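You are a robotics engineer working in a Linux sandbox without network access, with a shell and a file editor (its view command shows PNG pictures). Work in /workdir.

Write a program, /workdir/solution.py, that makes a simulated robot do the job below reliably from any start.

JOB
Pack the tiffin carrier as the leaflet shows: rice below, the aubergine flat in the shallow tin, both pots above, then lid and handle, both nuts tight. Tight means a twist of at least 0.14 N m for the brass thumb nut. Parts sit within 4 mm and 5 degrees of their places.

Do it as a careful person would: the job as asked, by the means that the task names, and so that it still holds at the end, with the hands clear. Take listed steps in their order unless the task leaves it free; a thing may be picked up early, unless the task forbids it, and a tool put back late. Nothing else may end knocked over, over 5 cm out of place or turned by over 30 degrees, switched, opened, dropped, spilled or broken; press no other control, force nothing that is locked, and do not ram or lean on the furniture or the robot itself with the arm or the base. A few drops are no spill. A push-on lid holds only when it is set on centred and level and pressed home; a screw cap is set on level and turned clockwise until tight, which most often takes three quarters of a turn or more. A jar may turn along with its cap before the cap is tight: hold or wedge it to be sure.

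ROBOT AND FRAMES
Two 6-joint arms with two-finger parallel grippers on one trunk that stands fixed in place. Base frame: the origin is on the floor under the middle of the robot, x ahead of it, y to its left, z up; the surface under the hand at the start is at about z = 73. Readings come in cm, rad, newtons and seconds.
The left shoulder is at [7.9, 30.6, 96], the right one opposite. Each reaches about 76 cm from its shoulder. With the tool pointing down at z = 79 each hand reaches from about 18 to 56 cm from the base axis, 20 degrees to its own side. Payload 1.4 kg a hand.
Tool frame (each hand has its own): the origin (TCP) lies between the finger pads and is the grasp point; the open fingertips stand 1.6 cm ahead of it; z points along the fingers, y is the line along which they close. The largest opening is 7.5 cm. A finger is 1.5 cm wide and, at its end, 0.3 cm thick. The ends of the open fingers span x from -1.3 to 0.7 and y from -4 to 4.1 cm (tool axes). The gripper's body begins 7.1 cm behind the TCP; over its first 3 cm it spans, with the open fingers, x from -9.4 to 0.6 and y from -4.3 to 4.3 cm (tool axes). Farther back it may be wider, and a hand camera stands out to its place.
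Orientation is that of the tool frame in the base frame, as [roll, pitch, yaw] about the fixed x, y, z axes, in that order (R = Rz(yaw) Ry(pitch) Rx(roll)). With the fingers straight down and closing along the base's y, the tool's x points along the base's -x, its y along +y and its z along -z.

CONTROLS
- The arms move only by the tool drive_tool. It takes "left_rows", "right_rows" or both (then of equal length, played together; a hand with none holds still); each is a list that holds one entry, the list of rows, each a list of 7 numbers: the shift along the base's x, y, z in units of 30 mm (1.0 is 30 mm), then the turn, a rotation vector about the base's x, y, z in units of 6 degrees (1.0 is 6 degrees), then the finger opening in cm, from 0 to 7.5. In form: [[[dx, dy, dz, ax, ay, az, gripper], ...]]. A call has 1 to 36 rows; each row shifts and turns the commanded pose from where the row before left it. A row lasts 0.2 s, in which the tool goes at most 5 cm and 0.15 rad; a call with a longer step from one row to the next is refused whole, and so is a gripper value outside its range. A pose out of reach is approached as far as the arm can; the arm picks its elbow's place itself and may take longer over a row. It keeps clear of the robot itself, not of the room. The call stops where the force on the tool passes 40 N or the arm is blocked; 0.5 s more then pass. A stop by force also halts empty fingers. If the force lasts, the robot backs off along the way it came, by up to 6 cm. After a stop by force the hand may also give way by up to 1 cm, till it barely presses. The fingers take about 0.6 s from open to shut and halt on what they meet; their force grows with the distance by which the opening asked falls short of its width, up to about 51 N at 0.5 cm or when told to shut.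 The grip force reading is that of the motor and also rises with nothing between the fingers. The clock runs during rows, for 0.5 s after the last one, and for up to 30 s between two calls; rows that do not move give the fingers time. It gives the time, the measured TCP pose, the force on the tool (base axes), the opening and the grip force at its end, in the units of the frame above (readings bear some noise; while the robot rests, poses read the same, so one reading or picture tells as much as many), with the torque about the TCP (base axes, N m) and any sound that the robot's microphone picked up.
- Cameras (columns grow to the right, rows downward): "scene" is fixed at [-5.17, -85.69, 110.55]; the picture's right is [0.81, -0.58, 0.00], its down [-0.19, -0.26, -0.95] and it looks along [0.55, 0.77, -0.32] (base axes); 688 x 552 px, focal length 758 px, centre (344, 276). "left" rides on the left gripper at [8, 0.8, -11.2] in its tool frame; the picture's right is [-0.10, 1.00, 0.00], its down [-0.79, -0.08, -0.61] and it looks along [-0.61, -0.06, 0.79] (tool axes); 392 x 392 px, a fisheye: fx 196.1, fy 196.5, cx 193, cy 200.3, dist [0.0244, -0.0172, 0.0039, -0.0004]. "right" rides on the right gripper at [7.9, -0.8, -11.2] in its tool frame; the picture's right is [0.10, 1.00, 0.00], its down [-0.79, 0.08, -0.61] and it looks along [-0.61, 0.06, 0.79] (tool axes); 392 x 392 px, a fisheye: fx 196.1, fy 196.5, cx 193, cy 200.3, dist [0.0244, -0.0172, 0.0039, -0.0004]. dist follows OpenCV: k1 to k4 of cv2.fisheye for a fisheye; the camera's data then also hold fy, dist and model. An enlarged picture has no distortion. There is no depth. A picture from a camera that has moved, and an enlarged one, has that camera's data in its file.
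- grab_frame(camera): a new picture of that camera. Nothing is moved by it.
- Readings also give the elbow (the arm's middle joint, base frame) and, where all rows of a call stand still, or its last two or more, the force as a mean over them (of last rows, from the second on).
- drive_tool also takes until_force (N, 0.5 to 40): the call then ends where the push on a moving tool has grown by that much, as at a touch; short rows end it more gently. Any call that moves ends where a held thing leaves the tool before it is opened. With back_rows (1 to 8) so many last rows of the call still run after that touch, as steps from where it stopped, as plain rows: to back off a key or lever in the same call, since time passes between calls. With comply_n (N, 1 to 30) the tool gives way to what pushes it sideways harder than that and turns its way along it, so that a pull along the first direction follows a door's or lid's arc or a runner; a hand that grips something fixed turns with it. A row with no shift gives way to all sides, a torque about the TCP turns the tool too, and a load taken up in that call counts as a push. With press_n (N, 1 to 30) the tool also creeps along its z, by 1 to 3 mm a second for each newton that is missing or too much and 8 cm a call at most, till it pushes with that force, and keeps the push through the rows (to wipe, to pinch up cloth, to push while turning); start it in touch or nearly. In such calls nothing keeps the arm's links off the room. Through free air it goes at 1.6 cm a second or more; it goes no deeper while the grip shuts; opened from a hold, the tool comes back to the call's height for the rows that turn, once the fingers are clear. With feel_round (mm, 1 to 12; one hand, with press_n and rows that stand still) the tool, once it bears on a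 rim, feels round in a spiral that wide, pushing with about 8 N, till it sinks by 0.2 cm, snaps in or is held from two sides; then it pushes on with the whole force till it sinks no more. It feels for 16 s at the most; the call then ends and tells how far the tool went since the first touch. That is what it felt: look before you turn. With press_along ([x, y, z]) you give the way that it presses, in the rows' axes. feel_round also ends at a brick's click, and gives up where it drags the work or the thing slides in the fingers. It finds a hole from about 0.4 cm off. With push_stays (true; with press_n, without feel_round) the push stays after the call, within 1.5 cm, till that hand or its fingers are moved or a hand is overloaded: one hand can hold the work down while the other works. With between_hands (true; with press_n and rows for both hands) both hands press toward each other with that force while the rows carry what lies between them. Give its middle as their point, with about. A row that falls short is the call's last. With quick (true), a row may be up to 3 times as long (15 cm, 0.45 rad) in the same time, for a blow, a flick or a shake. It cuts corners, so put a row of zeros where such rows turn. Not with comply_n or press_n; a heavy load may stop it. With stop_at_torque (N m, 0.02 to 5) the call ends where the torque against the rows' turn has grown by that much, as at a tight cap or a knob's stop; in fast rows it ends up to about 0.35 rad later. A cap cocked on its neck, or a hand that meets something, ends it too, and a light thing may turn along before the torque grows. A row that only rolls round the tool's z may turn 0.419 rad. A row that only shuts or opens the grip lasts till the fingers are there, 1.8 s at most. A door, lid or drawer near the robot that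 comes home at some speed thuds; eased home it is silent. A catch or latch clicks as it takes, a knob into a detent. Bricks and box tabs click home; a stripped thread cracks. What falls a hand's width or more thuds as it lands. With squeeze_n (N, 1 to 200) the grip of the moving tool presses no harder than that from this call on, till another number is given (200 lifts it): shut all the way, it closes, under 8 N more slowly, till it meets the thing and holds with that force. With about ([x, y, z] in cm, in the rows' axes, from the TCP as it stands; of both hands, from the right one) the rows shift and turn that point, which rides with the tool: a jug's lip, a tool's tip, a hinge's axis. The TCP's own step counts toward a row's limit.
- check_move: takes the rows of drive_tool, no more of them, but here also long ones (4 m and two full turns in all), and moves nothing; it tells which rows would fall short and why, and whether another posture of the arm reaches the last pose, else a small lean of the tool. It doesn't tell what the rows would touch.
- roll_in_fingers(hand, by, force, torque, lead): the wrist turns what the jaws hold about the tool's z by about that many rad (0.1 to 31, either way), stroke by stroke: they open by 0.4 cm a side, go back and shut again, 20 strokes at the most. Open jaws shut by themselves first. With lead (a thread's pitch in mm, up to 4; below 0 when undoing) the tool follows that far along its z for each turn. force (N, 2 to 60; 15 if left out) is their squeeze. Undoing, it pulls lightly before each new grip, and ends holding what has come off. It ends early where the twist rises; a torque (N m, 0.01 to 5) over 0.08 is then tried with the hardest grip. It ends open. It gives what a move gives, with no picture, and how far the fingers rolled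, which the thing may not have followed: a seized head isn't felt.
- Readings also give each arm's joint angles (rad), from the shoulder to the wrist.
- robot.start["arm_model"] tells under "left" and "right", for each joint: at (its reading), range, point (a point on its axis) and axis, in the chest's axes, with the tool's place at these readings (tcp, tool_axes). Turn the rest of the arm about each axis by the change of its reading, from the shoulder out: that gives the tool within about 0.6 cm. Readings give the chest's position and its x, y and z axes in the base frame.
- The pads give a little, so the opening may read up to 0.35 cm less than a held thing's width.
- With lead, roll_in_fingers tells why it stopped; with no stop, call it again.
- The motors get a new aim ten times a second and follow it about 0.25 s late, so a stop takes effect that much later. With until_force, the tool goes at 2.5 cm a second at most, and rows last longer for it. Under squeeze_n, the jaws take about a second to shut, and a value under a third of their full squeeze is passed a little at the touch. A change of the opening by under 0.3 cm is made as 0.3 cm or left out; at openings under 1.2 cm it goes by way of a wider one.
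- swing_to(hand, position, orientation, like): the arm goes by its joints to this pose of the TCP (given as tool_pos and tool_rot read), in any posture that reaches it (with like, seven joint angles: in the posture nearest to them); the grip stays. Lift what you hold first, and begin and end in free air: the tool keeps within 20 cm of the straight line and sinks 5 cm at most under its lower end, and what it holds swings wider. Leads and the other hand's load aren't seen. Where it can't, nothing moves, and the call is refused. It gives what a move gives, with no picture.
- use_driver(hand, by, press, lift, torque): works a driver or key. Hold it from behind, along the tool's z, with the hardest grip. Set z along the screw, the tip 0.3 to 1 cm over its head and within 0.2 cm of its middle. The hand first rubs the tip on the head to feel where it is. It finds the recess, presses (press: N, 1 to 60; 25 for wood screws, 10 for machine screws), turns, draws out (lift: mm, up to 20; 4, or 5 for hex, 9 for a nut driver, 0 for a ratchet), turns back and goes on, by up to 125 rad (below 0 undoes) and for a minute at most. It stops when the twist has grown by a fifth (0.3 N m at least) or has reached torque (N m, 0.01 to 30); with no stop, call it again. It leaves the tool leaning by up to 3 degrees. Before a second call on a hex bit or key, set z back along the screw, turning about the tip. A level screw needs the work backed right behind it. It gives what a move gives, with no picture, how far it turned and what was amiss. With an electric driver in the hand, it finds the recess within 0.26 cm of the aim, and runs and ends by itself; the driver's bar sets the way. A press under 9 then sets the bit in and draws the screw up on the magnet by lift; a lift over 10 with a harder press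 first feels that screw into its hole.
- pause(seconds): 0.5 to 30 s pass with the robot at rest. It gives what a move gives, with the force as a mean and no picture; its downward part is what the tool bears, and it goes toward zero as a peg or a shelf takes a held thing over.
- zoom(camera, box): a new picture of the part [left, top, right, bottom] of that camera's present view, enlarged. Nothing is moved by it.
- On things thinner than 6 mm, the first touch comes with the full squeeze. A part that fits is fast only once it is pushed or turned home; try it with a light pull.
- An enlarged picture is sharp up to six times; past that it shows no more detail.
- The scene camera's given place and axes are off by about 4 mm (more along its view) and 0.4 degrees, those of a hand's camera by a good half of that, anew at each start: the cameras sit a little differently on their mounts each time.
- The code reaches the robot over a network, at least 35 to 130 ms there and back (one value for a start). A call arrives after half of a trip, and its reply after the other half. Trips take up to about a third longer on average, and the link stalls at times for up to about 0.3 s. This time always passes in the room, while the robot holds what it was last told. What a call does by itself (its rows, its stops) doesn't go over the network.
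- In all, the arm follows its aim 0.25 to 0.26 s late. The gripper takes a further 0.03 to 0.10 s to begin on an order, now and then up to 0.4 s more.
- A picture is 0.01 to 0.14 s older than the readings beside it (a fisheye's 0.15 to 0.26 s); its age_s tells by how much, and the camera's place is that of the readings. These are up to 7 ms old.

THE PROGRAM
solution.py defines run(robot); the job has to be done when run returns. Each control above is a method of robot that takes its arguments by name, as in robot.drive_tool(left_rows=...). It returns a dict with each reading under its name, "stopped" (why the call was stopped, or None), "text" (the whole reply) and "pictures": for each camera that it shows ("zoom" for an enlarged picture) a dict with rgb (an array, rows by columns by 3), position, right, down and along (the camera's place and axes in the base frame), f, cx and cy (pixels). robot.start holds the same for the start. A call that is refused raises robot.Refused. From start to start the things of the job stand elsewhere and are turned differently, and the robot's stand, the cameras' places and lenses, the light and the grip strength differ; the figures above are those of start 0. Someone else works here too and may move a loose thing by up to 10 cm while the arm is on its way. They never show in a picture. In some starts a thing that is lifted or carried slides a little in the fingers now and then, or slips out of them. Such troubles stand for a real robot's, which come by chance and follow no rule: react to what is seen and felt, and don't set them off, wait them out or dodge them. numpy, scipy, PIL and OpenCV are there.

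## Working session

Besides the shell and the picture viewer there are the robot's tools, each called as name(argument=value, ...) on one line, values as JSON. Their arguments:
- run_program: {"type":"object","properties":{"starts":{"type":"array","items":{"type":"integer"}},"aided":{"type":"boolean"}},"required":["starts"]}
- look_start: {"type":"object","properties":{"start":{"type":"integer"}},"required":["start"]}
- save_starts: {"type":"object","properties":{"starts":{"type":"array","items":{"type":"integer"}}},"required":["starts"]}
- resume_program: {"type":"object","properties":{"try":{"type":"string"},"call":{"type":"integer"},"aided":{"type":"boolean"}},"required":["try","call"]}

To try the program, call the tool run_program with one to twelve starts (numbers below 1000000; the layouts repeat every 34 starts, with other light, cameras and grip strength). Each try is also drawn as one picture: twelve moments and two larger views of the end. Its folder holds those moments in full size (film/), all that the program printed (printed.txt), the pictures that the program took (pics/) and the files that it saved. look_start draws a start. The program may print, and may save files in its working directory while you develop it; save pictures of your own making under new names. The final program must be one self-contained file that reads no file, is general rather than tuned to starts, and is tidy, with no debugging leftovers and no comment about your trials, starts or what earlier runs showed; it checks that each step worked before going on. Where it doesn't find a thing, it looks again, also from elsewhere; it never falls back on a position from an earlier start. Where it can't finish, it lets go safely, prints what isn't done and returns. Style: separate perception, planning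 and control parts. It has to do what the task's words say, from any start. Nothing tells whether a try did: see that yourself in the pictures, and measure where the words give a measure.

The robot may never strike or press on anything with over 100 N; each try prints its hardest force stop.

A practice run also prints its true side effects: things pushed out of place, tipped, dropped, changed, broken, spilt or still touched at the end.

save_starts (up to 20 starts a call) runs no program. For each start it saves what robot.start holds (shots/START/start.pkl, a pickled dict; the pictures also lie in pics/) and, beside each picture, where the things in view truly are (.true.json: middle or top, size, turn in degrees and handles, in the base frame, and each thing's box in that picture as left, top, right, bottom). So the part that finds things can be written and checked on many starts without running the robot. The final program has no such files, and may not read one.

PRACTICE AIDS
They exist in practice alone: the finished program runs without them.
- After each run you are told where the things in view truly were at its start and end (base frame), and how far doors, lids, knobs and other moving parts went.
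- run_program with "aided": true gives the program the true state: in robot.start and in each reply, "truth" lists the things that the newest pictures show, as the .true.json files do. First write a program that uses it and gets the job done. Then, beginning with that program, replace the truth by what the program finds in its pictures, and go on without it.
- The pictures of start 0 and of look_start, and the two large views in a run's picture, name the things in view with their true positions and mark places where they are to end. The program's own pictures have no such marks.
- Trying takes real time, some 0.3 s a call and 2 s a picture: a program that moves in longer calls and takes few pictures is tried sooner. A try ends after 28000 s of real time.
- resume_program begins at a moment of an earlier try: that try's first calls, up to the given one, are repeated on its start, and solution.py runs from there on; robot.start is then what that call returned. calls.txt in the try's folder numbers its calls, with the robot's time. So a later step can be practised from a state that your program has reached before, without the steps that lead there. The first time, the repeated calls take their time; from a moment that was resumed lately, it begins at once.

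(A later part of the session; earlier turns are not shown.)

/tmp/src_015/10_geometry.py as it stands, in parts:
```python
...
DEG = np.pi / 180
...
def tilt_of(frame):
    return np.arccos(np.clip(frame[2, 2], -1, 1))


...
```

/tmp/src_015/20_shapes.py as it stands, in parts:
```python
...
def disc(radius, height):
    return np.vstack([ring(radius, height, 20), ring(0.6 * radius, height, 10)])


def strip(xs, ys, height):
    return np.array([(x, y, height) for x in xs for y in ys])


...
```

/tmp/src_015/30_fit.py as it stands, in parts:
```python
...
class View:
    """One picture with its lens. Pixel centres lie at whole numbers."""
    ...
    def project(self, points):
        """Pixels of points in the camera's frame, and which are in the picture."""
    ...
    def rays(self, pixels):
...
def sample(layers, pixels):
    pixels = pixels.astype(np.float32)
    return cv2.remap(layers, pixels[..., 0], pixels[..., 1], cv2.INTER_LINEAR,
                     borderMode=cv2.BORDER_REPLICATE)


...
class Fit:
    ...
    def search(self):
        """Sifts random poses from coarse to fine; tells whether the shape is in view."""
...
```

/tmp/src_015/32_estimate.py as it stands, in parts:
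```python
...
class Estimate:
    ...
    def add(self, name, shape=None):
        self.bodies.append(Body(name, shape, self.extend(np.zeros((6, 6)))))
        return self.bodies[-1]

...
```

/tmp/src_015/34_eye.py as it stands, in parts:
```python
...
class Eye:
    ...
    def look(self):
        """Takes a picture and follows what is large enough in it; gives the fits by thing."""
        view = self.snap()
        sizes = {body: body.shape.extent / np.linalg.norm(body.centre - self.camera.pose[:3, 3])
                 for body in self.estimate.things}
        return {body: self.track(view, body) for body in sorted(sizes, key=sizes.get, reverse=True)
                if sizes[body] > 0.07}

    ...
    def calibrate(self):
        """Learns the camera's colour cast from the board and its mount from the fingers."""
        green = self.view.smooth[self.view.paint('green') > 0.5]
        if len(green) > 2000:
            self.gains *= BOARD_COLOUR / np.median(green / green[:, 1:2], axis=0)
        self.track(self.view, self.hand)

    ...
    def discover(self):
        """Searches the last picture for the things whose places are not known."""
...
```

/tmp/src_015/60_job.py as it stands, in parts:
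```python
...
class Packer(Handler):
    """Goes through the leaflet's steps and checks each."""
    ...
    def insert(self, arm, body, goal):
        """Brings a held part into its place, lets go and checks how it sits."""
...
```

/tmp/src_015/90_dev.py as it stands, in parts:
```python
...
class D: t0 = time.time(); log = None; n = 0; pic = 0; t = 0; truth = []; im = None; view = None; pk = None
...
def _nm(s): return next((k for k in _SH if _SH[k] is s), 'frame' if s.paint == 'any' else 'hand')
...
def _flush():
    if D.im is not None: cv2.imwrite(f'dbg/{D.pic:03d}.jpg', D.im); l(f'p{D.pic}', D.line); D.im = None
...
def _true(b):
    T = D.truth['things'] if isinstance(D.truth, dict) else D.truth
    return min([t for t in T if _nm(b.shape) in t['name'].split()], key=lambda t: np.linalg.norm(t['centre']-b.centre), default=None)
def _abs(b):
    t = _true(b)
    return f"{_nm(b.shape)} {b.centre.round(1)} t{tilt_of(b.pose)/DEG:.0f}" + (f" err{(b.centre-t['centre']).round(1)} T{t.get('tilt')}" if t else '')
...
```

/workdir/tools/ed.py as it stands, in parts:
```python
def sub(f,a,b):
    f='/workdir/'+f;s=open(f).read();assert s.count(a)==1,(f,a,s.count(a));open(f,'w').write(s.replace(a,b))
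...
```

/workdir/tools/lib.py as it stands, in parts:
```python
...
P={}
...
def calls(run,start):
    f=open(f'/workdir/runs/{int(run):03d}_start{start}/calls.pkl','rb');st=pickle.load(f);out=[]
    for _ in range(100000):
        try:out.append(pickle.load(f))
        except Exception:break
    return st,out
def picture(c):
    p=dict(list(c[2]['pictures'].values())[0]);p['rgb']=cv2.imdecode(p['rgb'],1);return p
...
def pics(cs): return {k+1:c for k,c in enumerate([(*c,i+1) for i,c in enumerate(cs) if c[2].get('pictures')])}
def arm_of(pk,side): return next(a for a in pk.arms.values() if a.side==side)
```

```bash
cd /workdir; cat src/60_job.py src/90_dev.py; cat tools/bench.py tools/lib.py tools/ed.py tools/build.sh tools/lg
```

```text
# =============================================================================
# The job
# =============================================================================

ATTEMPTS = 8
STROKES = 30
STROKE_SPEED, LAST_STEP = 0.25, 0.05  # rad a row
TIGHT = 0.22  # N m; what the job asks for, and a margin for the rough reading


class Packer(Handler):
    """Goes through the leaflet's steps and checks each."""

    def __init__(self, robot):
        super().__init__(robot)
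        self.loose = [self.estimate.add(name, shape) for name, shape, _ in LEAFLET]
        self.packed = []
        self.site = None
        self.facing = np.eye(4)  # the frame looks the same both ways round

    def persist(self, step, *arguments):
        """Repeats a step until it reports that it is done."""
        setback = None
        for _ in range(ATTEMPTS):
            try:
                if setback:
                    self.recover()
                if step(*arguments):
                    return
            except Setback as error:
                setback = error
                print(f'Trying again: {setback}')
        raise setback or Setback('it took too many moves')

    def in_carrier(self, body):
        return inverse(self.carrier.pose) @ body.pose

    def set_up(self):
        """Brings the frame to where both hands can work above its rods, unless it is there."""
        self.search([self.carrier], self.carrier.centre)
        if self.site is not None and apart(self.site, self.carrier.pose) < 3:
            return
        site, in_way = self.planner.site(zip(self.loose, (goal for _, _, goal in LEAFLET[len(self.packed):])))
        self.planner.watch(site)
        if not np.allclose(abs(inverse(site) @ self.carrier.pose), np.eye(4), atol=0.01):
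            for body in in_way:
                self.persist(self.clear_away, body, site)
            self.persist(self.move_frame, site)
        self.site = self.carrier.pose
        if not self.packed:
            self.facing = turned(0 if site[:3, 0] @ self.site[:3, 0] > 0 else np.pi)

    def clear_away(self, body, site):
        self.search([body], body.centre)
        self.shift(body, self.planner.parking(body, None, site))
        return True

    def move_frame(self, site):
        frame, planner = self.carrier, self.planner
        self.search([frame], frame.centre)
        self.shift(frame, cheapest(planner.setting_down(hand, frame, [site], planner.pick_costs(hand, frame))[0]
                                   for hand in self.arms))
        return True

    def pack(self, shape, goal):
        """Puts a thing of some shape into its place, or brings it a move nearer to that."""
        bodies = [body for body in self.loose if body.shape is shape]
        for body in bodies:
            self.search([body], body.centre)
        self.set_up()
        for body in bodies:
            if shape is NUT and tilt_of(body.pose) > 65 * DEG:
                self.shift(body, self.planner.righting(body))
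                return False
        goal = self.planner.roomiest(shape, self.facing @ goal)
        body = next((body for body in bodies if self.on_carrier(body)), None)
        if body:
            move = cheapest(self.planner.reseating(hand, body, goal) for hand in self.arms)
        else:
            moves = {body: cheapest(self.planner.packing(hand, body, goal) for hand in self.arms) for body in bodies}
            body = min(bodies, key=lambda body: moves[body].cost)
            move = moves[body]
            parking = self.planner.parking(body, goal) if move.cost > DETOUR + 2 else NO_MOVE
            if parking.cost + DETOUR < move.cost:
                self.shift(body, parking)
                return False
        if not np.isfinite(move.cost):
            raise Setback(f'no grip suits the {body.name}')
        arm = self.arms[move.hand]
        self.pick(arm, body, move.grip, 0.8 if self.on_carrier(body) else 2.5)
        self.insert(arm, body, move.goal)
        if shape is NUT:
            self.estimate.put(body, goal.copy(), NUT.spread(0.02, 0.1, 0.1, 0), self.carrier)
        elif shape is BAR:
            self.estimate.hand_over(body, self.carrier)
        else:
            self.estimate.merge(body, self.carrier, levelled(self.in_carrier(body), goal[2, 3]))
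        self.loose.remove(body)
        self.packed.append(body)
        return True

    def aim(self, body, goal, height):
        """The tool's pose with a held thing so high above its place, and the point of the tool that counts."""
        return (self.carrier.pose @ raised(goal, height) @ inverse(body.local),
                carry(body.local, np.mean(HOLES.get(body.shape, [TCP]), axis=0)))

    def line_up(self, arm, body, goal, height, tolerance):
        target, centre = self.aim(body, goal, height)
        arm.settle(target, tolerance, centre, ROD_X if body.shape.symmetry else 0)

    def lower(self, arm, body, goal, height, speed):
        target, centre = self.aim(body, goal, height)
        arm.approach(target, speed, centre)

    def hover(self, arm, body, goal, entry):
        """Lines a held thing up just above the height at which it first meets the carrier."""
        for height, tolerance in ((1.2, 0.15), (0.5, 0.08)):
            self.line_up(arm, body, goal, entry + height, tolerance)
            if not self.observe(arm, body):
                raise Setback(f'the {body.name} is not to be seen in the fingers')
        self.line_up(arm, body, goal, entry + 0.3, 0.1 if body.shape is NUT else 0.05)

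    def threaded(self, body):
        x, y, z = carry(self.in_carrier(body), HOLES[body.shape]).T
        return z.max() < ROD_HEIGHT - 0.55 and np.hypot(abs(x) - ROD_X, y).max() < 0.6

    def thread(self, arm, body, goal):
        """Gets a part's holes over the tips of the rods."""
        entry = ROD_HEIGHT - goal[2, 3] - HOLES[body.shape][0, 2]
        for _ in range(4):
            self.hover(arm, body, goal, entry)
            if body.shape is NUT:
                arm.feel_in()
            else:
                self.lower(arm, body, goal, entry - 1.2, SLOW / 2)
                self.estimate.loosen(body, body.shape.spread(0.15, 0.15, 3, 1))
            if self.observe(arm, body) and self.threaded(body):
                return
            arm.follow([raised(arm.hand.pose, 2.5)], SLOW)
            self.observe(arm, body)
        raise Setback(f'the {body.name} does not go over the rods')

    def insert(self, arm, body, goal):
        """Brings a held part into its place, lets go and checks how it sits."""
        rise = OVER_RODS - goal[2, 3]
        from_afar = apart(self.in_carrier(body), goal) > 1.5
        if from_afar:
            self.reach(arm, self.aim(body, goal, rise)[0])
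        self.observe(arm, body)
        if not self.carrier_seen:
            raise Setback('the frame is not where it was')
        if from_afar:
            self.line_up(arm, body, goal, rise - 0.3, 0.3)
        if body.shape not in HOLES:
            self.hover(arm, body, goal, self.carrier.shape.face[0, 2] - goal[2, 3])
        elif not self.threaded(body):
            self.thread(arm, body, goal)
        if self.in_carrier(body)[2, 3] > goal[2, 3] + 2:
            self.lower(arm, body, goal, 0.9, 1.5 * SLOW)
            self.observe(arm, body)
        if body.shape is not NUT:
            self.line_up(arm, body, goal, 0.5, 0.1)
            self.lower(arm, body, goal, -0.15, SLOW / 2)
        self.release(arm, body, max(rise, 3))
        self.estimate.loosen(self.carrier, spread_of(0.2, 0.005, 0.02, 1))
        self.estimate.loosen(body, body.shape.spread(0.2, 0.2, 2, 1))
        body.known = self.observe(arm, body)
        if not (body.known and self.sits(body, goal)):
            raise Setback(f'the {body.name} does not sit right')

    def sits(self, body, goal):
        place = self.in_carrier(body)
        if body.shape is NUT:
            return self.threaded(body)
        return (apart(place, goal) < (0.7 if body.shape is ROUND else 0.38)
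                and -0.7 < place[2, 3] - goal[2, 3] < 0.35 and tilt_of(place) < (7 if body.shape is ROUND else 4) * DEG)

    def screw_down(self, nut):
        """Runs a nut down its rod, stroke by stroke, and tightens it."""
        self.search([self.carrier], self.carrier.centre)
        move, grips = cheapest(self.planner.stroke(hand, nut) for hand in self.arms), GRIPS[NUT]
        if not np.isfinite(move.cost):
            raise Setback('the nut is out of reach')
        arm, idling, home, tight = self.arms[move.hand], [0.08], False, False
        arm.grip(grips.wide)
        self.reach(arm, raised(nut.pose @ move.grip, 2.5))
        if not self.observe(arm, nut):
            raise Setback('the nut is not to be seen')
        arm.settle(raised(nut.pose @ move.grip, 1.7), 0.3)
        for _ in range(STROKES):
            arm.settle(nut.pose @ move.grip, 0.15, carry(inverse(move.grip), EZ), 0, 4)
            arm.grip(0.0, 200 if home else grips.squeeze)
            if not self.holds(arm, nut):
                raise Setback('the fingers missed the nut')
            start, stroke = heading(arm.hand, arm.hand.pose), arm.turning(nut.pose, move.goal, STROKE_SPEED)
            if home:
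                free, tight = False, self.tighten(arm, nut, move.goal, np.median(idling))
            else:
                free = not arm.swivel(stroke, stop_at_torque=0.12)
                idling += [arm.torque] * free
            home, angle = not (home or free), start - heading(arm.hand, arm.hand.pose)
            nut.local[2, 3] = max(nut.local[2, 3] - PITCH * angle / (2 * np.pi), ROD_HEIGHT - NUT_HOME)
            arm.grip(grips.wide)
            self.estimate.loosen(self.carrier, spread_of(0.2, 0.005, 0.02, 1.5))
            if tight:
                break
            if not free:
                self.estimate.loosen(self.carrier, spread_of(0.6, 0.005, 0.02, 5))
                arm.eye.look()
            arm.swivel(-stroke[::-1] if free else arm.turning(nut.pose, -angle, STROKE_SPEED))
            arm.eye.look()
        arm.follow([raised(arm.hand.pose, 3)], SLOW, rest=3)
        self.estimate.loosen(nut, NUT.spread(0.01, 0.3, 0.1, 0))
        if not (tight and self.observe(arm, nut) and nut.local[2, 3] < ROD_HEIGHT - NUT_HOME + 0.35):
            raise Setback('the nut is not tight')
        return True

    def tighten(self, arm, nut, angle, idling):
        """Turns a nut on in small steps until it resists, or takes the whole carrier along."""
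        yaw, torques = yaw_of(self.carrier.pose), [0.0]
        for _ in range(int(angle / LAST_STEP)):
            arm.swivel(arm.turning(nut.pose, LAST_STEP, LAST_STEP))
            torques.append(arm.torque - idling)
            if min(torques[-2:]) > TIGHT:
                return True
            if len(torques) % 4 == 0:
                self.estimate.loosen(self.carrier, spread_of(0.5, 0.005, 0.02, 4))
                arm.eye.look()
                if wrap(yaw - yaw_of(self.carrier.pose)) > 5 * DEG:
                    return True
        return False

    def stand_clear(self):
        for arm in self.arms.values():
            self.rest(arm)
        return True

    def give_up(self):
        """Sets down what is held, as far as that can be done, and takes the hands away."""
        with contextlib.suppress(Setback):
            self.persist(lambda: self.recover() or self.stand_clear())


def run(robot):
    packer = Packer(robot)
    to_do = [name for name, _, _ in LEAFLET]
    try:
        packer.get_bearings()
        packer.search([packer.carrier, *packer.loose])
        for _, shape, goal in LEAFLET:
            packer.persist(packer.pack, shape, goal)
            if shape is NUT:
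                packer.persist(packer.screw_down, packer.packed[-1])
            to_do.pop(0)
        packer.persist(packer.stand_clear)
        print('The carrier is packed, and both nuts are tight.')
    except Setback as setback:
        packer.give_up()
        print(f'Gave up ({setback}). Not done: {", ".join(to_do) or "taking the hands away"}.')


# ---- development only ----
import os, sys, time, pickle, threading, traceback, re
np.set_printoptions(suppress=True, linewidth=220, precision=2)
class D: t0 = time.time(); log = None; n = 0; pic = 0; t = 0; truth = []; im = None; view = None; pk = None
_SH = {'frame':FRAME,'rice':RICE_TIN,'shallow':SHALLOW_TIN,'deep':DEEP_TIN,'round':ROUND,'dal':DAL_POT,'chutney':CHUTNEY_POT,'lid':LID,'bar':BAR,'nut':NUT,'platter':PLATTER,'board':BOARD}
def _nm(s): return next((k for k in _SH if _SH[k] is s), 'frame' if s.paint == 'any' else 'hand')
def L(*a): print(f'[c{D.n} p{D.pic} t{D.t:.0f} w{time.time()-D.t0:.0f} u{time.process_time():.0f}]', *a, file=D.log, flush=True)
def l(*a): print('   ', *a, file=D.log, flush=True)
class Proxy:
    def __init__(s, r): s.r = r; s.start = r.start; s.Refused = r.Refused; s.f = open('calls.pkl', 'wb'); pickle.dump(r.start, s.f)
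    def __getattr__(s, n):
        def call(**k):
            x = getattr(s.r, n)(**k); D.n += 1; D.t = x.get('t', D.t); D.last = x; y = dict(x)
            if x.get('pictures'):
                _flush(); D.pic += 1; D.truth = x.get('truth') or []
                y['pictures'] = {c: dict(p, rgb=cv2.imencode('.png', np.asarray(p['rgb']))[1]) for c, p in x['pictures'].items()}
            pickle.dump((n, k, y), s.f); s.f.flush()
            if x.get('stopped'): L('STOPPED', n, x['stopped'])
            if 'out of reach' in x.get('text', ''): L('SHORT', x['text'][x['text'].index('(row'):][:90].split('\n')[0])
            if re.search('sound|thud|heard|click', x.get('text', '')): L('SOUND', [q for q in x['text'].split('\n') if re.search('sound|thud|heard|click', q)])
            return x
        return call
def _flush():
    if D.im is not None: cv2.imwrite(f'dbg/{D.pic:03d}.jpg', D.im); l(f'p{D.pic}', D.line); D.im = None
def _draw(f, tag=''):
    if D.im is None: D.im = cv2.resize((255*(f.view.rgb[..., ::-1]/255)**.75).astype('u1'), None, fx=1.5, fy=1.5, interpolation=cv2.INTER_CUBIC); D.line = ''
    tr = f.trace()
    if tr:
        d, w = tr.offsets(2.5)
        for u, a, b in zip(tr.pixels, d, w):
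            cv2.circle(D.im, tuple((((u+.5)*1.5-.5)*16).round().astype(int).tolist()), 13, ((255,255,0) if f.good else (0,255,255)) if b > 0 and abs(a) < 1.5 else (255,0,255), -1, cv2.LINE_AA, 4)
        D.line += f"{tag}{_nm(f.shape)[:4]}{'' if f.good else '!'} {f.quality*100:.0f}" + (f"s{f.surprise:.0f}" if f.surprise > 9 else '') + (f"v{f.share*100:.0f}p{f.painted*100:.0f}" if not f.good or tag else '') + ' '
def _safe(f, *a, **k):
    try: f(*a, **k)
    except Exception as e: l('HOOK', repr(e)[:80])
def _wrap(c, n, pre=None, post=None):
    if not hasattr(c, n): return
    o = getattr(c, n)
    def g(*a, **k):
        if pre: _safe(pre, *a, **k)
        r = o(*a, **k)
        if post: _safe(post, r, *a, **k)
        return r
    setattr(c, n, g)
def _true(b):
    T = D.truth['things'] if isinstance(D.truth, dict) else D.truth
    return min([t for t in T if _nm(b.shape) in t['name'].split()], key=lambda t: np.linalg.norm(t['centre']-b.centre), default=None)
def _abs(b):
    t = _true(b)
    return f"{_nm(b.shape)} {b.centre.round(1)} t{tilt_of(b.pose)/DEG:.0f}" + (f" err{(b.centre-t['centre']).round(1)} T{t.get('tilt')}" if t else '')
def _rel(s, b):
    if b is s.carrier or apart(b.pose, s.carrier.pose) > 12: return _abs(b)
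    e = inverse(s.carrier.pose) @ b.pose; t, f = _true(b), _true(s.carrier)
    out = f"{_nm(b.shape)} rel {e[:3,3]} ax{(e[:2,2]/DEG).round(1)} y{(yaw_of(e)/DEG+90)%180-90:.1f} sd{np.sqrt(np.diag(s.estimate.spread(b,s.carrier)))[:3]}"
    if t and f: out += f" TRUE {(np.subtract(t['centre'], f['centre'])+EZ*8.6) @ s.carrier.pose[:3,:3]-e[:3,2]*b.shape.height/2} t{t['tilt']} y{(t['yaw']-f['yaw']+90)%180-90} F{f['centre']} {f['yaw']} {f['tilt']}"
    return out
_wrap(Eye, 'track', post=lambda f, *a: _draw(f, '~' if f.spread[0,0] > .12 and f.spread[2,2] > .12 and len(a) > 3 else ''))
_wrap(Eye, 'recognise', post=lambda r, *a: r and _draw(max(r, key=lambda x: x[0])[1], '?'))
def _d0(e, *a): D.miss = e.estimate.missing
def _d1(r, e, *a): L('discover', e.hand.side, '; '.join(_abs(b) for b in D.miss if b.known), '| missing', [_nm(b.shape) for b in e.estimate.missing])
_wrap(Eye, 'discover', _d0, _d1)
def _s0(*a, **k): D.ms = []
_wrap(Arm, 'settle', _s0, lambda r, a, t, tol, *x, **k: l(f's({tol})', ' '.join(m for m, _ in itertools.groupby(D.ms))))
_wrap(Arm, 'miss', post=lambda r, *a: getattr(D, 'ms', []).append(f'{np.linalg.norm(r[0]*(1,1,.5)):.2f}/{np.linalg.norm(r[1])/DEG:.1f}'))
_wrap(Arm, 'grip', post=lambda r, a, o, *x: o < 1 and l('grip', a.side, o, '->', a.hand.opening, D.last.get(a.side+'_grip_force')))
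def _hp(a, t): return f"{a.side} {t[:3,3].round(1)} hd{heading(a.hand,t)/DEG:.0f} ln{np.arcsin(-t[2,0])/DEG:.0f} room{a.hand.room(t):.2f}"
_wrap(Handler, 'travel', post=lambda r, s, a, t: l('went', _hp(a, t), 'off', np.round(gap(a.hand.pose, t), 2)))
_wrap(Handler, 'pick', lambda s, a, b, g, *x: L('PICK', b.name, _hp(a, b.pose @ g)))
_wrap(Handler, 'confirm', post=lambda r, s, a, b: L('confirm', _abs(b)))
_wrap(Handler, 'observe', post=lambda r, s, a, b, *x, **k: L('obs' if r else 'UNSEEN', _rel(s, b)))
_wrap(Handler, 'set_down', lambda s, a, b, p: L('SET DOWN', b.name, p[:3, 3]))
_wrap(Handler, 'release', lambda s, a, b, *x: L('release', _rel(s, b).split('TRUE')[0]))
_wrap(Packer, 'insert', lambda s, a, b, g: L('INSERT', b.name, _hp(a, s.aim(b, g, 0)[0])), lambda r, s, a, b, g: L('DONE', b.name))
_wrap(Planner, 'site', post=lambda r, *a: L('SITE', None if r[0] is None else (r[0][:2, 3], round(yaw_of(r[0])/DEG)), [b.name for b in r[1]]))
_wrap(Packer, '__init__', post=lambda r, s, *a: setattr(D, 'pk', s))
Setback.__init__ = lambda s, m: (Exception.__init__(s, m), L('SETBACK', m))[0]
class _P(pickle.Pickler):
    def persistent_id(s, o):
        if isinstance(o, Proxy): return 'robot'
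        if isinstance(o, type) and globals().get(o.__name__) is o: return 'G' + o.__name__
        if isinstance(o, Shape): return next((k for k in _SH if _SH[k] is o), None)
class _U(pickle.Unpickler):
    def persistent_load(s, k): return D.robot if k == 'robot' else globals()[k[1:]] if k[0] == 'G' else _SH[k]
def _save(s, *a):
    for x in s.arms.values(): x.eye.view.layers.clear()
    with open(f'state_{D.n}.pkl', 'wb') as f: _P(f).dump(s)
    L('STEP', a[0].__name__, [_nm(x) for x in a if isinstance(x, Shape)])
_wrap(Packer, 'persist', _save)
_wrap(Packer, 'recover', lambda s: _save(s, s.recover))
_run = run
def run(robot):
    w = threading.Timer(WATCHDOG, lambda: (L('WATCHDOG'), os._exit(3))); w.daemon = True; w.start()
    os.makedirs('dbg', exist_ok=True); D.log = open('log.txt', 'w'); D.robot = Proxy(robot)
    m = re.search(r'start(\d+)', os.getcwd()); D.start = int(m.group(1)) if m else -1
    try: (PROBES.get(D.start) or PROBES.get('all') or _run)(D.robot)
    except Exception: L(traceback.format_exc()); print('CRASH', traceback.format_exc()[-100:])
    _flush(); L('END'); w.cancel()
PROBES = {}
def _unmerge(pk):
    for b in pk.estimate.bodies:
        if not hasattr(b, 'kind'): b.kind = FRAME if b is pk.carrier else b.shape
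    if not hasattr(pk.carrier.shape, 'floor'): pk.carrier.shape.floor = pk.carrier.shape.face[0, 2] - 2.7
    if not hasattr(pk, 'packed'): pk.packed = [0] * (12 - len(pk.loose)); pk.site = pk.carrier.pose; pk.carrier_seen = True; pk.facing = np.eye(4)
    return pk
def _sw(r, a, st, **k):
    an = -st[:, 5].sum()
    D.truth = D.last.get('truth') or D.truth; n = D.pk.packed[-1]; t, f = _true(n), _true(D.pk.carrier)
    l(f'sw{an:.2f} T{a.torque:.2f}', t and f"y{t['yaw']:.0f} z{t['centre'][2]}", f and f"F{f['yaw']:.0f}")
_wrap(Arm, 'swivel', post=_sw)
_wrap(Arm, 'feel_in', post=lambda r, a: l([q[-30:] for q in D.last['text'].split('\n') if 'first touch' in q]))
_wrap(Planner, 'opening', post=lambda r, *a: l(f'open{r:.1f}'))
# bench.py RUN shapes [k=v ..]: replays the perception of recorded pack steps; prints errors
from replay import *
import multiprocessing as mp
def steps(run,kinds):
    out=[]
    for d in sorted(glob.glob(f'/workdir/runs/{int(run):03d}_start*')):
        s=int(d.split('start')[-1]);k=0
        for q in open(d+'/log.txt'):
            m=re.match(r"\[c(\d+) .*STEP pack \['(\w+)'\]",q)
            if m:
                if m[2] in kinds and s!=42:out.append((int(run),s,int(m[1]),k))
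                k+=1
    return out
def settle(a,*x,**k):a.play([STILL]);return 0
Arm.settle=settle;Arm.follow=settle;Arm.approach=settle
Arm.miss=lambda *a:(np.zeros(3),np.zeros(3))
_old={}
exec(open('/tmp/src_015/44_plan.py').read().replace('class Planner','class OldPlanner')) if 0 else 0
def one(a):
    run,s,c,k=a
    L_=open(f'/workdir/runs/{run:03d}_start{s}/log.txt').read();i=L_.index('STEP pack',L_.index(f'[c{c} '))
    m=re.search(r'PICK [\w ]+? (left|right) \[([^]]*)\]',L_[i:]);side,at=m[1],np.array(m[2].split(),float)
    if 'SET DOWN' in L_[i:L_.find('INSERT',i)]:return a,[],[]
    Planner.packing=lambda p,h,b,g,place=None:Move((h.side!=side)*99+np.linalg.norm(b.centre-at)/100,h,np.eye(4),g)
    Planner.opening=lambda *a:5.0;Packer.set_up=lambda s:0
    Packer.sits=lambda *a:True
    try:replay(*a,show='^zzz')
    except Exception as e:return a,[],['EXC'+repr(e)[:60]]
    E=[];bad=[]
    for q in D.log.getvalue().split('\n'):
        if os.environ.get('V') and re.search('obs|UNSEEN|confirm|SETB|^ +p',q):print(re.sub(r' t\d+ w\d+ u\d+| y-?[\d.]+| F\[.*| sd\[[^]]*\]','',re.sub(' +',' ',q)))
        m=re.search(r'rel \[([^]]*)\] ax\[([^]]*)\].*TRUE \[([^]]*)\] t(\d+)',q)
        if m and 'obs' in q:
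            e=np.array(m[1].split(),float)-np.array(m[3].split(),float);E.append((np.hypot(*e[:2]),e[2],np.hypot(*np.array(m[2].split(),float))-int(m[4])))
        if 'UNSEEN' in q or 'SETBACK' in q:bad.append(q.split('] ')[1][:40])
    return a,E,bad
if __name__=='__main__':
    for kv in sys.argv[3:]:k,v=kv.split('=');P[k]=float(v)
    if not os.environ.get('V'):
        import replay as R_;R_._draw=lambda *a:0
    S=steps(sys.argv[1],sys.argv[2].split(','))
    if os.environ.get('V'):S=[a for a in S if f'{a[1]}:{a[2]}' in os.environ['V'].split(',')];res=list(map(one,S))
    else:res=mp.Pool(2).map(one,S,1)
    A=np.array([e for _,E,_ in res for e in E])
    print(P,len(res),'steps',len(A),'obs; xy',np.percentile(A[:,0],[50,90,97,100]),'|z|',np.percentile(abs(A[:,1]),[50,90,97,100]),'zmean %.2f'%np.median(A[:,1]),'tilt',np.percentile(abs(A[:,2]),[50,90,100]))
    print('  ',[(f'{a[1]}:{a[2]}',np.abs(E).max(0).round(1).tolist() if E else 0,*bad) for a,E,bad in res if bad or E and (np.abs(E).max(0)>(.35,.45,7)).any()])
import sys,os,glob,pickle,json,time
os.environ['OMP_NUM_THREADS']='1';os.environ['OPENBLAS_NUM_THREADS']='1'
sys.path.insert(0,'/workdir/tools')
from mont import mont
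P={}
for _f in sorted(glob.glob('/workdir/src/[0-8]*.py')): exec(compile(open(_f).read(),_f,'exec'))
np.set_printoptions(suppress=True,linewidth=200,precision=2)
SH={'frame':FRAME,'rice':RICE_TIN,'shallow':SHALLOW_TIN,'deep':DEEP_TIN,'round':ROUND,'dal':DAL_POT,'chutney':CHUTNEY_POT,'lid':LID,'bar':BAR,'nut':NUT,'platter':PLATTER,'board':BOARD}
def shape_of(name):
    for k,v in SH.items():
        if k in name.split(): return v
def true_pose(t):
    s=shape_of(t['name']);c=t['centre']
    return upright(c[0],c[1],(c[2]-s.height/2) if t['tilt'] else t['foot_top_z'][0],(t['yaw']+(90 if s in(BOARD,PLATTER) else 0))*DEG)
def draw(fit,k=1,im=None):
    v=fit.view
    if im is None:im=cv2.resize((255*(v.rgb[...,::-1]/255)**.7).astype('u1'),None,fx=k,fy=k,interpolation=cv2.INTER_CUBIC)
    tr=fit.trace()
    if tr:
        d,w=tr.offsets(2.5)
        for u,a,b in zip(tr.pixels,d,w):
            cv2.circle(im,tuple((((u+.5)*k-.5)*16).round().astype(int).tolist()),14,(255,255,0) if b>0 and abs(a)<1.5 else (255,0,255),-1,cv2.LINE_AA,4)
    return im
def read_pose(r,s): return pose(r[s+'_tool_pos'],Rotation.from_euler('xyz',r[s+'_tool_rot']).as_matrix())
def load(f):
    p=json.load(open(f.replace('.png','.json')));p['rgb']=cv2.imread(f)[...,::-1].copy();return p
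def ortho(v,cam,o,ex,ey,w,h,s):
    u=np.arange(w[0],w[1],1/s);vv=np.arange(h[1],h[0],-1/s);U,V=np.meshgrid(u,vv)
    X=np.array(o)+U[...,None]*ex+V[...,None]*ey;q=v.project(carry(inverse(cam),X))[0].astype('f')
    return cv2.remap(v.rgb[...,::-1].copy(),q[...,0],q[...,1],cv2.INTER_CUBIC)
def grid(im,w,h,s,g=.5):
    im=(255*(im/255)**g).astype('u1');o=im.copy()
    for u in range(int(np.ceil(w[0])),int(w[1])+1):x=int(round((u-w[0])*s));cv2.line(o,(x,0),(x,9999),(255,255,0));cv2.putText(im,str(u),(x+2,12),0,.4,(0,0,255))
    for u in range(int(np.ceil(h[0])),int(h[1])+1):y=int(round((h[1]-u)*s));cv2.line(o,(0,y),(9999,y),(255,255,0));cv2.putText(im,str(u),(2,y-2),0,.4,(0,0,255))
    return cv2.addWeighted(im,.7,o,.3,0)
def calls(run,start):
    f=open(f'/workdir/runs/{int(run):03d}_start{start}/calls.pkl','rb');st=pickle.load(f);out=[]
    for _ in range(100000):
        try:out.append(pickle.load(f))
        except Exception:break
    return st,out
def picture(c):
    p=dict(list(c[2]['pictures'].values())[0]);p['rgb']=cv2.imdecode(p['rgb'],1);return p
def commands(st,cs,side):
    "(call, commanded pose, reading, rows, reply)"
    T=read_pose(st,side);out=[]
    for i,(n,k,r) in enumerate(cs):
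        if side+'_rows' in k:
            rows=np.array(k[side+'_rows'][0]);T=T.copy()
            for x in rows:T[:3,3]+=x[:3]*3;T[:3,:3]=rot(x[3:6]*6*DEG)@T[:3,:3]
            if r['stopped']:T=read_pose(r,side)
            out.append((i+1,T,read_pose(r,side),rows,r))
    return out
class _U(pickle.Unpickler):
    def persistent_load(s, k): return None if k == 'robot' else globals()[k[1:]] if k[0] == 'G' else SH[k]
def state(run,start,call): return _U(open(f'/workdir/runs/{int(run):03d}_start{start}/state_{call}.pkl','rb')).load()
def states(run,start): return sorted(int(f.split('_')[-1][:-4]) for f in glob.glob(f'/workdir/runs/{int(run):03d}_start{start}/state_*.pkl'))
def pics(cs): return {k+1:c for k,c in enumerate([(*c,i+1) for i,c in enumerate(cs) if c[2].get('pictures')])}
def arm_of(pk,side): return next(a for a in pk.arms.values() if a.side==side)
def sub(f,a,b):
    f='/workdir/'+f;s=open(f).read();assert s.count(a)==1,(f,a,s.count(a));open(f,'w').write(s.replace(a,b))
def span(f,a,z,b):
    "replace from the start of a up to (not including) z"
    f='/workdir/'+f;s=open(f).read();assert s.count(a)==1,(f,a,s.count(a));i=s.index(a);j=s.index(z,i+1) if z else len(s);open(f,'w').write(s[:i]+b+s[j:])
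#!/bin/bash
# build.sh final | build.sh WATCHDOG_SECONDS [probe.py]
cd /workdir; cat src/[0-8]*.py > solution.py
if [ "$1" != final ]; then cat src/90_dev.py >> solution.py; echo "WATCHDOG = $1" >> solution.py; [ -n "$2" ] && cat $2 >> solution.py; fi
python3 -c "import solution" && wc -l solution.py; date
#!/bin/bash
# lg RUN START [from-call to-call] [P=1 keeps picture lines]
f=/workdir/runs/$(printf %03d $((10#$1)))_start$2/log.txt
awk -v a=${3:-0} -v b=${4:-99999} '/^\[c/{split($1,x,"c");c=x[2]+0} c>=a&&c<=b' $f | { if [ -z "$P" ]; then grep -v '^ *p[0-9]'; else cat; fi; } | sed -E 's/ t[0-9]+ w[0-9]+ u[0-9]+\]/]/; s/ sd\[[^]]*\]//; s/  */ /g; s/\[ /[/g; s/ \]/]/g; s/([ [-])0\./\1./g; s/aubergine //' | cut -c1-${W:-200} | awk '{printf (/^\[/?"\n":";") "%s",$0}'; echo
```

```bash
cd /workdir; cat tools/dry.py tools/replay.py; ls runs | tr '\n' ' '; df -h /workdir | tail -1
```

```text
# logic/planner dry run with ideal perception and an ideal arm
from lib import *
from summ import things
import signal
V=os.environ.get('V')
class Mock:
    class Refused(Exception):pass
    def __init__(s,n):
        s.start=pickle.load(open(f'/workdir/shots/{n}/start.pkl','rb'));s.r=dict(s.start);s.r.pop('pictures');s.t=0;s.p=0;s.c=0
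    def drive_tool(s,**k):
        s.c+=1;s.t+=.6
        for side in SIDES:
            if side+'_rows' in k:
                T=read_pose(s.r,side);rows=k[side+'_rows'][0];s.t+=.2*len(rows);assert len(rows)<=36
                for r in rows:
                    q=3 if k.get('quick') else 1
                    assert np.linalg.norm(r[:3])*3<5*q and np.linalg.norm(r[3:6])*6*DEG<(.419 if abs(unit(r[3:6])@T[:3,2])>.999 else .15*q) and 0<=r[6]<=7.5,r
                    T[:3,3]+=np.array(r[:3])*3;T[:3,:3]=rot(np.radians(r[3:6])*6)@T[:3,:3]
                s.r=dict(s.r);s.r[side+'_tool_pos']=T[:3,3];s.r[side+'_tool_rot']=Rotation.from_matrix(T[:3,:3]).as_euler('xyz');s.r[side+'_grip_width']=max(r[6],s.w);s.r['stopped']=None
                if k.get('feel_round'):s.r[side+'_tool_pos']=T[:3,3]-1.2*EZ;s.k=0
                if k.get('stop_at_torque'):s.k+=1;s.r['stopped']='torque' if s.k>12 else None
                s.r[side+'_wrist_torque']=[0,0,.4*(s.k>12)]
        return s.r
    w=k=0
    def roll_in_fingers(s,**k): return dict(s.r,text='tight',stopped=None)
    def pause(s,**k): return s.r
class F: good=True;share=1;quality=.8;painted=1;merit=1.3;surprise=0;convincing=True
def look(e): m.p+=1;return {b:F for b in e.estimate.things}
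def cu(e,*a): m.p+=1
def fb(e):
    pl=[t for t in TR if 'platter' in t['name']][0]['centre'];e.estimate.put(e.estimate.board,upright(pl[0]+3.5,pl[1]-34.2,73),spread_of(0,0,0,0))
def disc_(e,*a):
    for b in e.estimate.missing:
        t=next((t for t in TR if shape_of(t['name']) is b.shape),None)
        if t is None:
            print('unseen',b.name,end=' ');p=PK.planner.parking_spots(b)[-1]
        else:
            TR.remove(t);p=true_pose(t)
            if t['tilt']:
                d=carry(inverse(e.estimate.board.pose),t['centre'])[:2]/BOARD_HALF;k=abs(d).argmax();ax=np.eye(3)[k]*np.sign(d[k])*np.sin(t['tilt']*DEG)+EZ*np.cos(t['tilt']*DEG)
                p=pose(t['centre']-ax*b.shape.height/2,tipping(ax))
        e.estimate.put(b,p,spread_of(0,0,0,0))
Eye.look=look;Eye.close_up=cu;Eye.track=lambda *a:F;Eye.calibrate=lambda e:0;Eye.find_board=fb;Eye.find_platter=lambda e:0;Eye.discover=disc_
def wrapm(c,n,f):
    o=getattr(c,n)
    def g(*a,**k):
        t=time.process_time();r=o(*a,**k);TM[n]=TM.get(n,0)+time.process_time()-t;f(r,*a);return r
    setattr(c,n,g)
def init(r,s,rb):
    global PK;PK=s
wrapm(Packer,'__init__',init)
wrapm(Planner,'site',lambda r,s,*a:print('site',None if r[0] is None else (*r[0][:2,3].round().astype(int).tolist(),round(yaw_of(r[0])/DEG)),[b.name for b in r[1]],end=' '))
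def rt(r,s,h,e):
    if r is None:print('NOWAY',h.side,[(p[:3,3].round(1),round(heading(h,p)/DEG),round(np.arcsin(-p[2,0])/DEG),h.linkage.solve(p)[0].round(2),h.room(p).round(2)) for p in (h.pose,e)]);pickle.dump((s,h,e),open('/tmp/noway.pkl','wb')) if 0 else 0;raise SystemExit
wrapm(Planner,'route',rt);wrapm(Planner,'lookouts',lambda *a:0);wrapm(Planner,'parking',lambda *a:0)
CO={}
def sb(s,msg):
    Exception.__init__(s,msg)
    if 'no grip' in msg:
        b=next(b for b in PK.loose if b.name in msg);g=LEAFLET[len(PK.packed)][2];pl=PK.planner;gr=GRIPS[b.kind]
        print('NOGRIP',b.name,b.pose[:3,3],b.pose[:3,2],[(h.side,pl.pick_costs(h,b).min(0)[:11].round(1),descent_costs(h,PK.carrier.pose@g@gr.poses,OVER_RODS-g[2,3],gr.narrow,pl.obstacles(h,[b])).min(0)[:11].round(1)) for h in PK.arms]);raise SystemExit
if not os.environ.get('GO'):Setback.__init__=sb
if V:wrapm(Planner,'watch',lambda r,s,*a:print([(t[:2,3].tolist(),round(heading(h,t)/DEG),round(np.arcsin(-t[2,0])/DEG),h.room(t).round(2).item()) for h,t in s.rests.items()]))
wrapm(Planner,'packing',lambda r,*a:CO.__setitem__(r.grip.tobytes()+r.hand.side.encode(),r.cost))
def pk(r,s,arm,b,g,*a):
    print(f"{b.name[:4]}:{arm.side[0]}{round(np.arcsin(-g[2,0])/DEG):d}/{CO.get(g.tobytes()+arm.side.encode(),0):.1f}",end=' ');CO.clear()
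_pk0=Handler.pick
def pick(s,arm,b,g,*a): m.w=GRIPS[b.kind].width;return _pk0(s,arm,b,g,*a)
Handler.pick=pick;wrapm(Handler,'pick',pk);wrapm(Handler,'set_down',lambda r,s,a,b,p:print('>',end=' '))
IM=[]
def px(p):return np.c_[200-3.3*p[:,1],260-3.3*p[:,0]].astype('i4')
def dr(sh,p,c):cv2.polylines(IM[-1],[cv2.convexHull(px(carry(p,sh.skin())))],True,c,1,cv2.LINE_AA)
def ds(r,s,*a):
    IM.append(np.full((260,400,3),255,'u1'));cv2.putText(IM[-1],str(n),(5,20),0,.7,(0,0,0))
    for b in s.estimate.things:dr(b.shape,b.pose,(0,0,0))
    for h in s.estimate.hands:cv2.circle(IM[-1],px(h.linkage.base[None])[0].tolist(),int(3.3*45),(200,200,200))
    if r[0] is not None:dr(FRAME,r[0],(0,0,255))
wrapm(Planner,'site',ds);wrapm(Handler,'set_down',lambda r,s,a,b,p:dr(b.shape,p,(255,0,0)) if b.shape is not FRAME else 0)
if os.environ.get('DEV'):
    exec(open('/workdir/src/90_dev.py').read());WATCHDOG=999
    if os.environ['DEV']!='1':exec(open('/workdir/'+os.environ['DEV']).read())
for n in map(int,sys.argv[1:]):
    os.makedirs(f'/tmp/dry/start{n}',exist_ok=True);os.chdir(f'/tmp/dry/start{n}')
    signal.alarm(400);TM={};TR=things(n);m=Mock(n);print(n,end=' ')
    try:run(m)
    except SystemExit:pass
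    print(f'| {m.t:.0f}s {m.c}c {m.p}p',{k:round(v) for k,v in TM.items()} if V else '',flush=True)
if IM:mont(IM,'/workdir/pics/m.jpg',4)
# replay.py RUN START STATE SHAPE [leaflet index]: reruns one step's perception on recorded pictures
from lib import *
import io
exec(open('/workdir/src/90_dev.py').read().replace("cv2.imwrite(f'dbg/","cv2.imwrite(f'/tmp/dbg/"));os.makedirs('/tmp/dbg',exist_ok=True)
class End(Exception):pass
class Replay:
    class Refused(Exception):pass
    def __init__(s,run,start,call):
        s.start,s.cs=calls(run,start);s.i=call;s.op={};D.pic=sum(1 for c in s.cs[:call] if c[2].get('pictures'))
        for c in s.cs[:call]:s.key(c[1],True)
    def key(s,k,keep=False):
        for side in SIDES:
            if side+'_rows' in k:
                o=k[side+'_rows'][0][-1][6]==0;ch=s.op.get(side,False)!=o
                if keep:s.op[side]=o
                return side,ch
        return None,False
    def step(s):
        if s.i>=len(s.cs):raise End
        c=s.cs[s.i];s.i+=1;D.n=s.i;side,ch=s.key(c[1],True)
        if side:arm_of(s.pk,side).note(c[2]);s.last=D.last=c[2]
        elif not c[2].get('pictures'):raise End
        return c,ch
    def drive_tool(s,**k):
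        side,ch=s.key(k)
        for _ in range(99):
            if s.i>=len(s.cs):raise End
            sd,c2=s.key(s.cs[s.i][1])
            if ch and not sd:raise End
            if not sd or c2 and not ch:break
            s.step()
            if c2:break
        return s.last
    def grab_frame(s,camera,box=None):
        for _ in range(99):
            c,ch=s.step()
            if ch:raise End
            if c[2].get('pictures'):
                _flush();D.pic+=1
                if c[1]['camera']!=camera or bool(box)!=(c[0]=='zoom') or box and abs(np.subtract(box,c[1]['box']).reshape(2,2).mean(0)).max()>25:continue
                D.truth=c[2].get('truth');return {'pictures':{'zoom' if box else camera:picture(c)}}
    zoom=grab_frame
def replay(run,start,call,index,show='obs|UNSEEN|confirm|SETB'):
    D.robot=r=Replay(run,start,call);D.log=io.StringIO();D.im=None
    r.pk=pk=_unmerge(_U(open(f'/workdir/runs/{int(run):03d}_start{start}/state_{call}.pkl','rb')).load())
    r.last=next((c[2] for c in r.cs[:call][::-1] if c[0]=='drive_tool'),r.start)
    Eye.discover=lambda e:0;Planner.parking=lambda *a:NO_MOVE
    Planner.route=lambda s,h,e:[e]
    try:pk.pack(*LEAFLET[index][1:])
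    except (End,Setback):pass
    _flush()
    for q in D.log.getvalue().split('\n'):
        if re.search(show,q):print(re.sub(r' t\d+ w\d+ u\d+| y-?[\d.]+| F\[.*','',re.sub(' +',' ',q)))
    return pk
if __name__=='__main__':
    for a in sys.argv[1:]:print(a);replay(*map(int,a.split(':')),**({'show':os.environ['S']} if 'S' in os.environ else {}))
003_start0 004_start0 005_start0 005_start16 005_start25 005_start4 006_start0 006_start16 006_start25 006_start4 007_start14 007_start17 007_start20 007_start8 008_start0 008_start1 008_start12 008_start26 009_start0 009_start1 009_start12 009_start16 009_start20 009_start25 009_start26 009_start4 010_start0 010_start1 010_start12 010_start16 010_start20 010_start25 010_start26 010_start4 011_start26 012_start26 013_start26 014_start26 015_start34 015_start35 015_start37 015_start40 015_start42 015_start48 015_start49 015_start51 015_start52 015_start56 015_start62 015_start64 016_start56 016_start64 /dev/vda        252G  7.0G   75G   9% /
```

```bash
cd /workdir; python3 - <<'E'
import sys;sys.path.insert(0,'tools')
from ed import *
sub('tools/bench.py',"L_[i:]);side,at","L_[i:])\n    if not m:return a,[],[]\n    side,at")
E
cat > tools/disc.py <<'E'
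# disc.py run:start .. [k=v]: reruns the first search on recorded pictures
from replay import *
import multiprocessing as mp
class Feed:
    class Refused(Exception):pass
    def grab_frame(s,camera):
        _flush();D.pic=s.k;return {'pictures':{camera:picture(s.cur)}}
    def zoom(s,camera,box):
        _flush();D.pic=s.z=s.z+1
        b=np.array(box,float)
        best=min(s.zooms,key=lambda c:abs(b-c[1]['box']).max(),default=None)
        if best and abs(b-best[1]['box']).max()<0.2*(b[2]-b[0]):return {'pictures':{'zoom':picture(best)}}
        s.syn+=1;p=picture(s.cur);v=View(p);r=v.rays(np.array([b[:2],b[2:],b[[0,3]],b[[2,1]]]));r=r[:,:2]/r[:,2:].clip(.2)
        f=392/np.ptp(r,axis=0).max();c=196-f*(r.min(0)+r.max(0))/2
        g=np.dstack([*np.meshgrid((np.arange(392)+.5-c[0])/f,(np.arange(392)+.5-c[1])/f),np.ones((392,392))])
        q=dict(p,rgb=sample(p['rgb'],v.project(g)[0]),f=f,fy=f,cx=c[0],cy=c[1],model=None);return {'pictures':{'zoom':q}}
def one(a):
    run,st=map(int,a.split(':'));r=Feed();r.start,cs=calls(run,st);r.syn=0;r.z=500
    D.log=io.StringIO();D.im=None;pk=Packer(r)
    lg=open(f'/workdir/runs/{run:03d}_start{st}/log.txt').read();m=re.search(r'\[c(\d+) [^]]*\] (STEP|SITE)',lg)
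    ps=list(pics(cs[:int(m[1]) if m else 400]).items());T={};n=0;out=[];seen=set()
    for i,(k,c) in enumerate(ps):
        if c[0]=='zoom':continue
        r.cur,r.k=c,k;r.zooms=[x for _,x in itertools.takewhile(lambda x:x[1][0]=='zoom',ps[i+1:])];D.truth=c[2].get('truth')
        arm=arm_of(pk,c[1]['camera']);n+=1
        if n<=6:
            arm.eye.look();arm.eye.calibrate();(arm.eye.find_platter if pk.estimate.board.known else arm.eye.find_board)()
        else:
            pk.look(arm);arm.eye.discover()
            for b in [pk.carrier,*pk.loose]:
                if b.known and b not in seen:
                    seen.add(b);t=_true(b)
                    if not t or np.linalg.norm(b.centre-t['centre'])>2.2 or abs(tilt_of(b.pose)/DEG-t['tilt'])>8:out.append(f'BAD p{k} '+_abs(b))
            if not pk.estimate.missing or n>13:break
    _flush()
    if os.environ.get('V'):print('\n'.join(q for q in D.log.getvalue().split('\n') if '?' in q or 'disc' in q))
    return f'{a} n{n-6} syn{r.syn} '+' '.join(out)+' '+' '.join('MISS-'+_nm(b.shape) for b in pk.estimate.missing)
from replay import _flush,_true,_abs,_nm
if __name__=='__main__':
    A=[a for a in sys.argv[1:] if ':' in a] or [f"{int(d.split('/')[-1][:3])}:{d.split('start')[-1]}" for d in sorted(glob.glob('/workdir/runs/01[05789]_start*'))]
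    for kv in sys.argv[1:]:
        if '=' in kv:k,v=kv.split('=');P[k]=float(v)
    print('; '.join(x.strip() for x in mp.Pool(2).map(one,A,1)))
E
cd tools; time python3 disc.py
```

```text
10:0 n8 syn5  MISS-nut MISS-nut; 10:1 n5 syn7; 10:12 n8 syn11  MISS-chutney MISS-bar; 10:16 n8 syn12  MISS-nut; 10:20 n8 syn4 BAD p17 nut [ 41.2 -41.5  75.7] t36 err[-1.3  0.8  1.8] T12 MISS-nut; 10:25 n3 syn3 BAD p17 round [26.4 30.6 74.6] t23 err[ 0.2  0.3 -1. ] T0 BAD p17 nut [58.  19.5 77.7] t39 err[33.4 47.4  2.7] T0; 10:26 n8 syn2  MISS-chutney MISS-nut; 10:4 n8 syn6 BAD p16 round [28.8 29.2 73.5] t10 err[ 0.1  0.6 -1.5] T0 MISS-nut; 15:34 n3 syn3 BAD p16 nut [57.1 22.8 78.5] t39 err[32.4 46.5  3.5] T0 BAD p16 nut [56.9 20.1 78.7] t41 err[32.2 43.8  3.7] T0; 15:35 n8 syn14  MISS-shallow MISS-nut; 15:37 n8 syn7 BAD p21 round [31.4 52.  74.9] t34 err[ 1.2  0.8 -0.6] T11 MISS-chutney; 15:40 n8 syn7 BAD p18 nut [ 43.5 -35.9  75. ] t16 err[ 0.1  0.  -0. ] T0 MISS-chutney MISS-nut; 15:42 n6 syn3 BAD p19 round [25.8 41.3 75.6] t0 err[ 0.1 -0.8  0. ] T14 BAD p20 nut [ 52.  -34.8  75.8] t34 err[12.8 -1.5  1.5] T90 MISS-dal; 15:48 n8 syn6  MISS-round MISS-chutney; 15:49 n8 syn17 BAD p28 nut [ 34.9 -25.8  74.6] t10 err[ 0.1 -0.7  0.6] T38 MISS-shallow; 15:51 n8 syn0  MISS-dal; 15:52 n4 syn7 BAD p18 nut [69.7  9.7 78. ] t39 err[25.4 52.3  3. ] T0; 15:56 n5 syn2; 15:62 n5 syn4 BAD p7 round [45.5 42.4 75. ] t0 err[ 0.3  0.6 -0.4] T9; 15:64 n8 syn8 BAD p15 round [18.6 37.  75. ] t0 err[ 0.4 -0.1 -0.3] T9 MISS-round
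real	2m41.412s
user	5m8.582s
sys	0m1.362s
```

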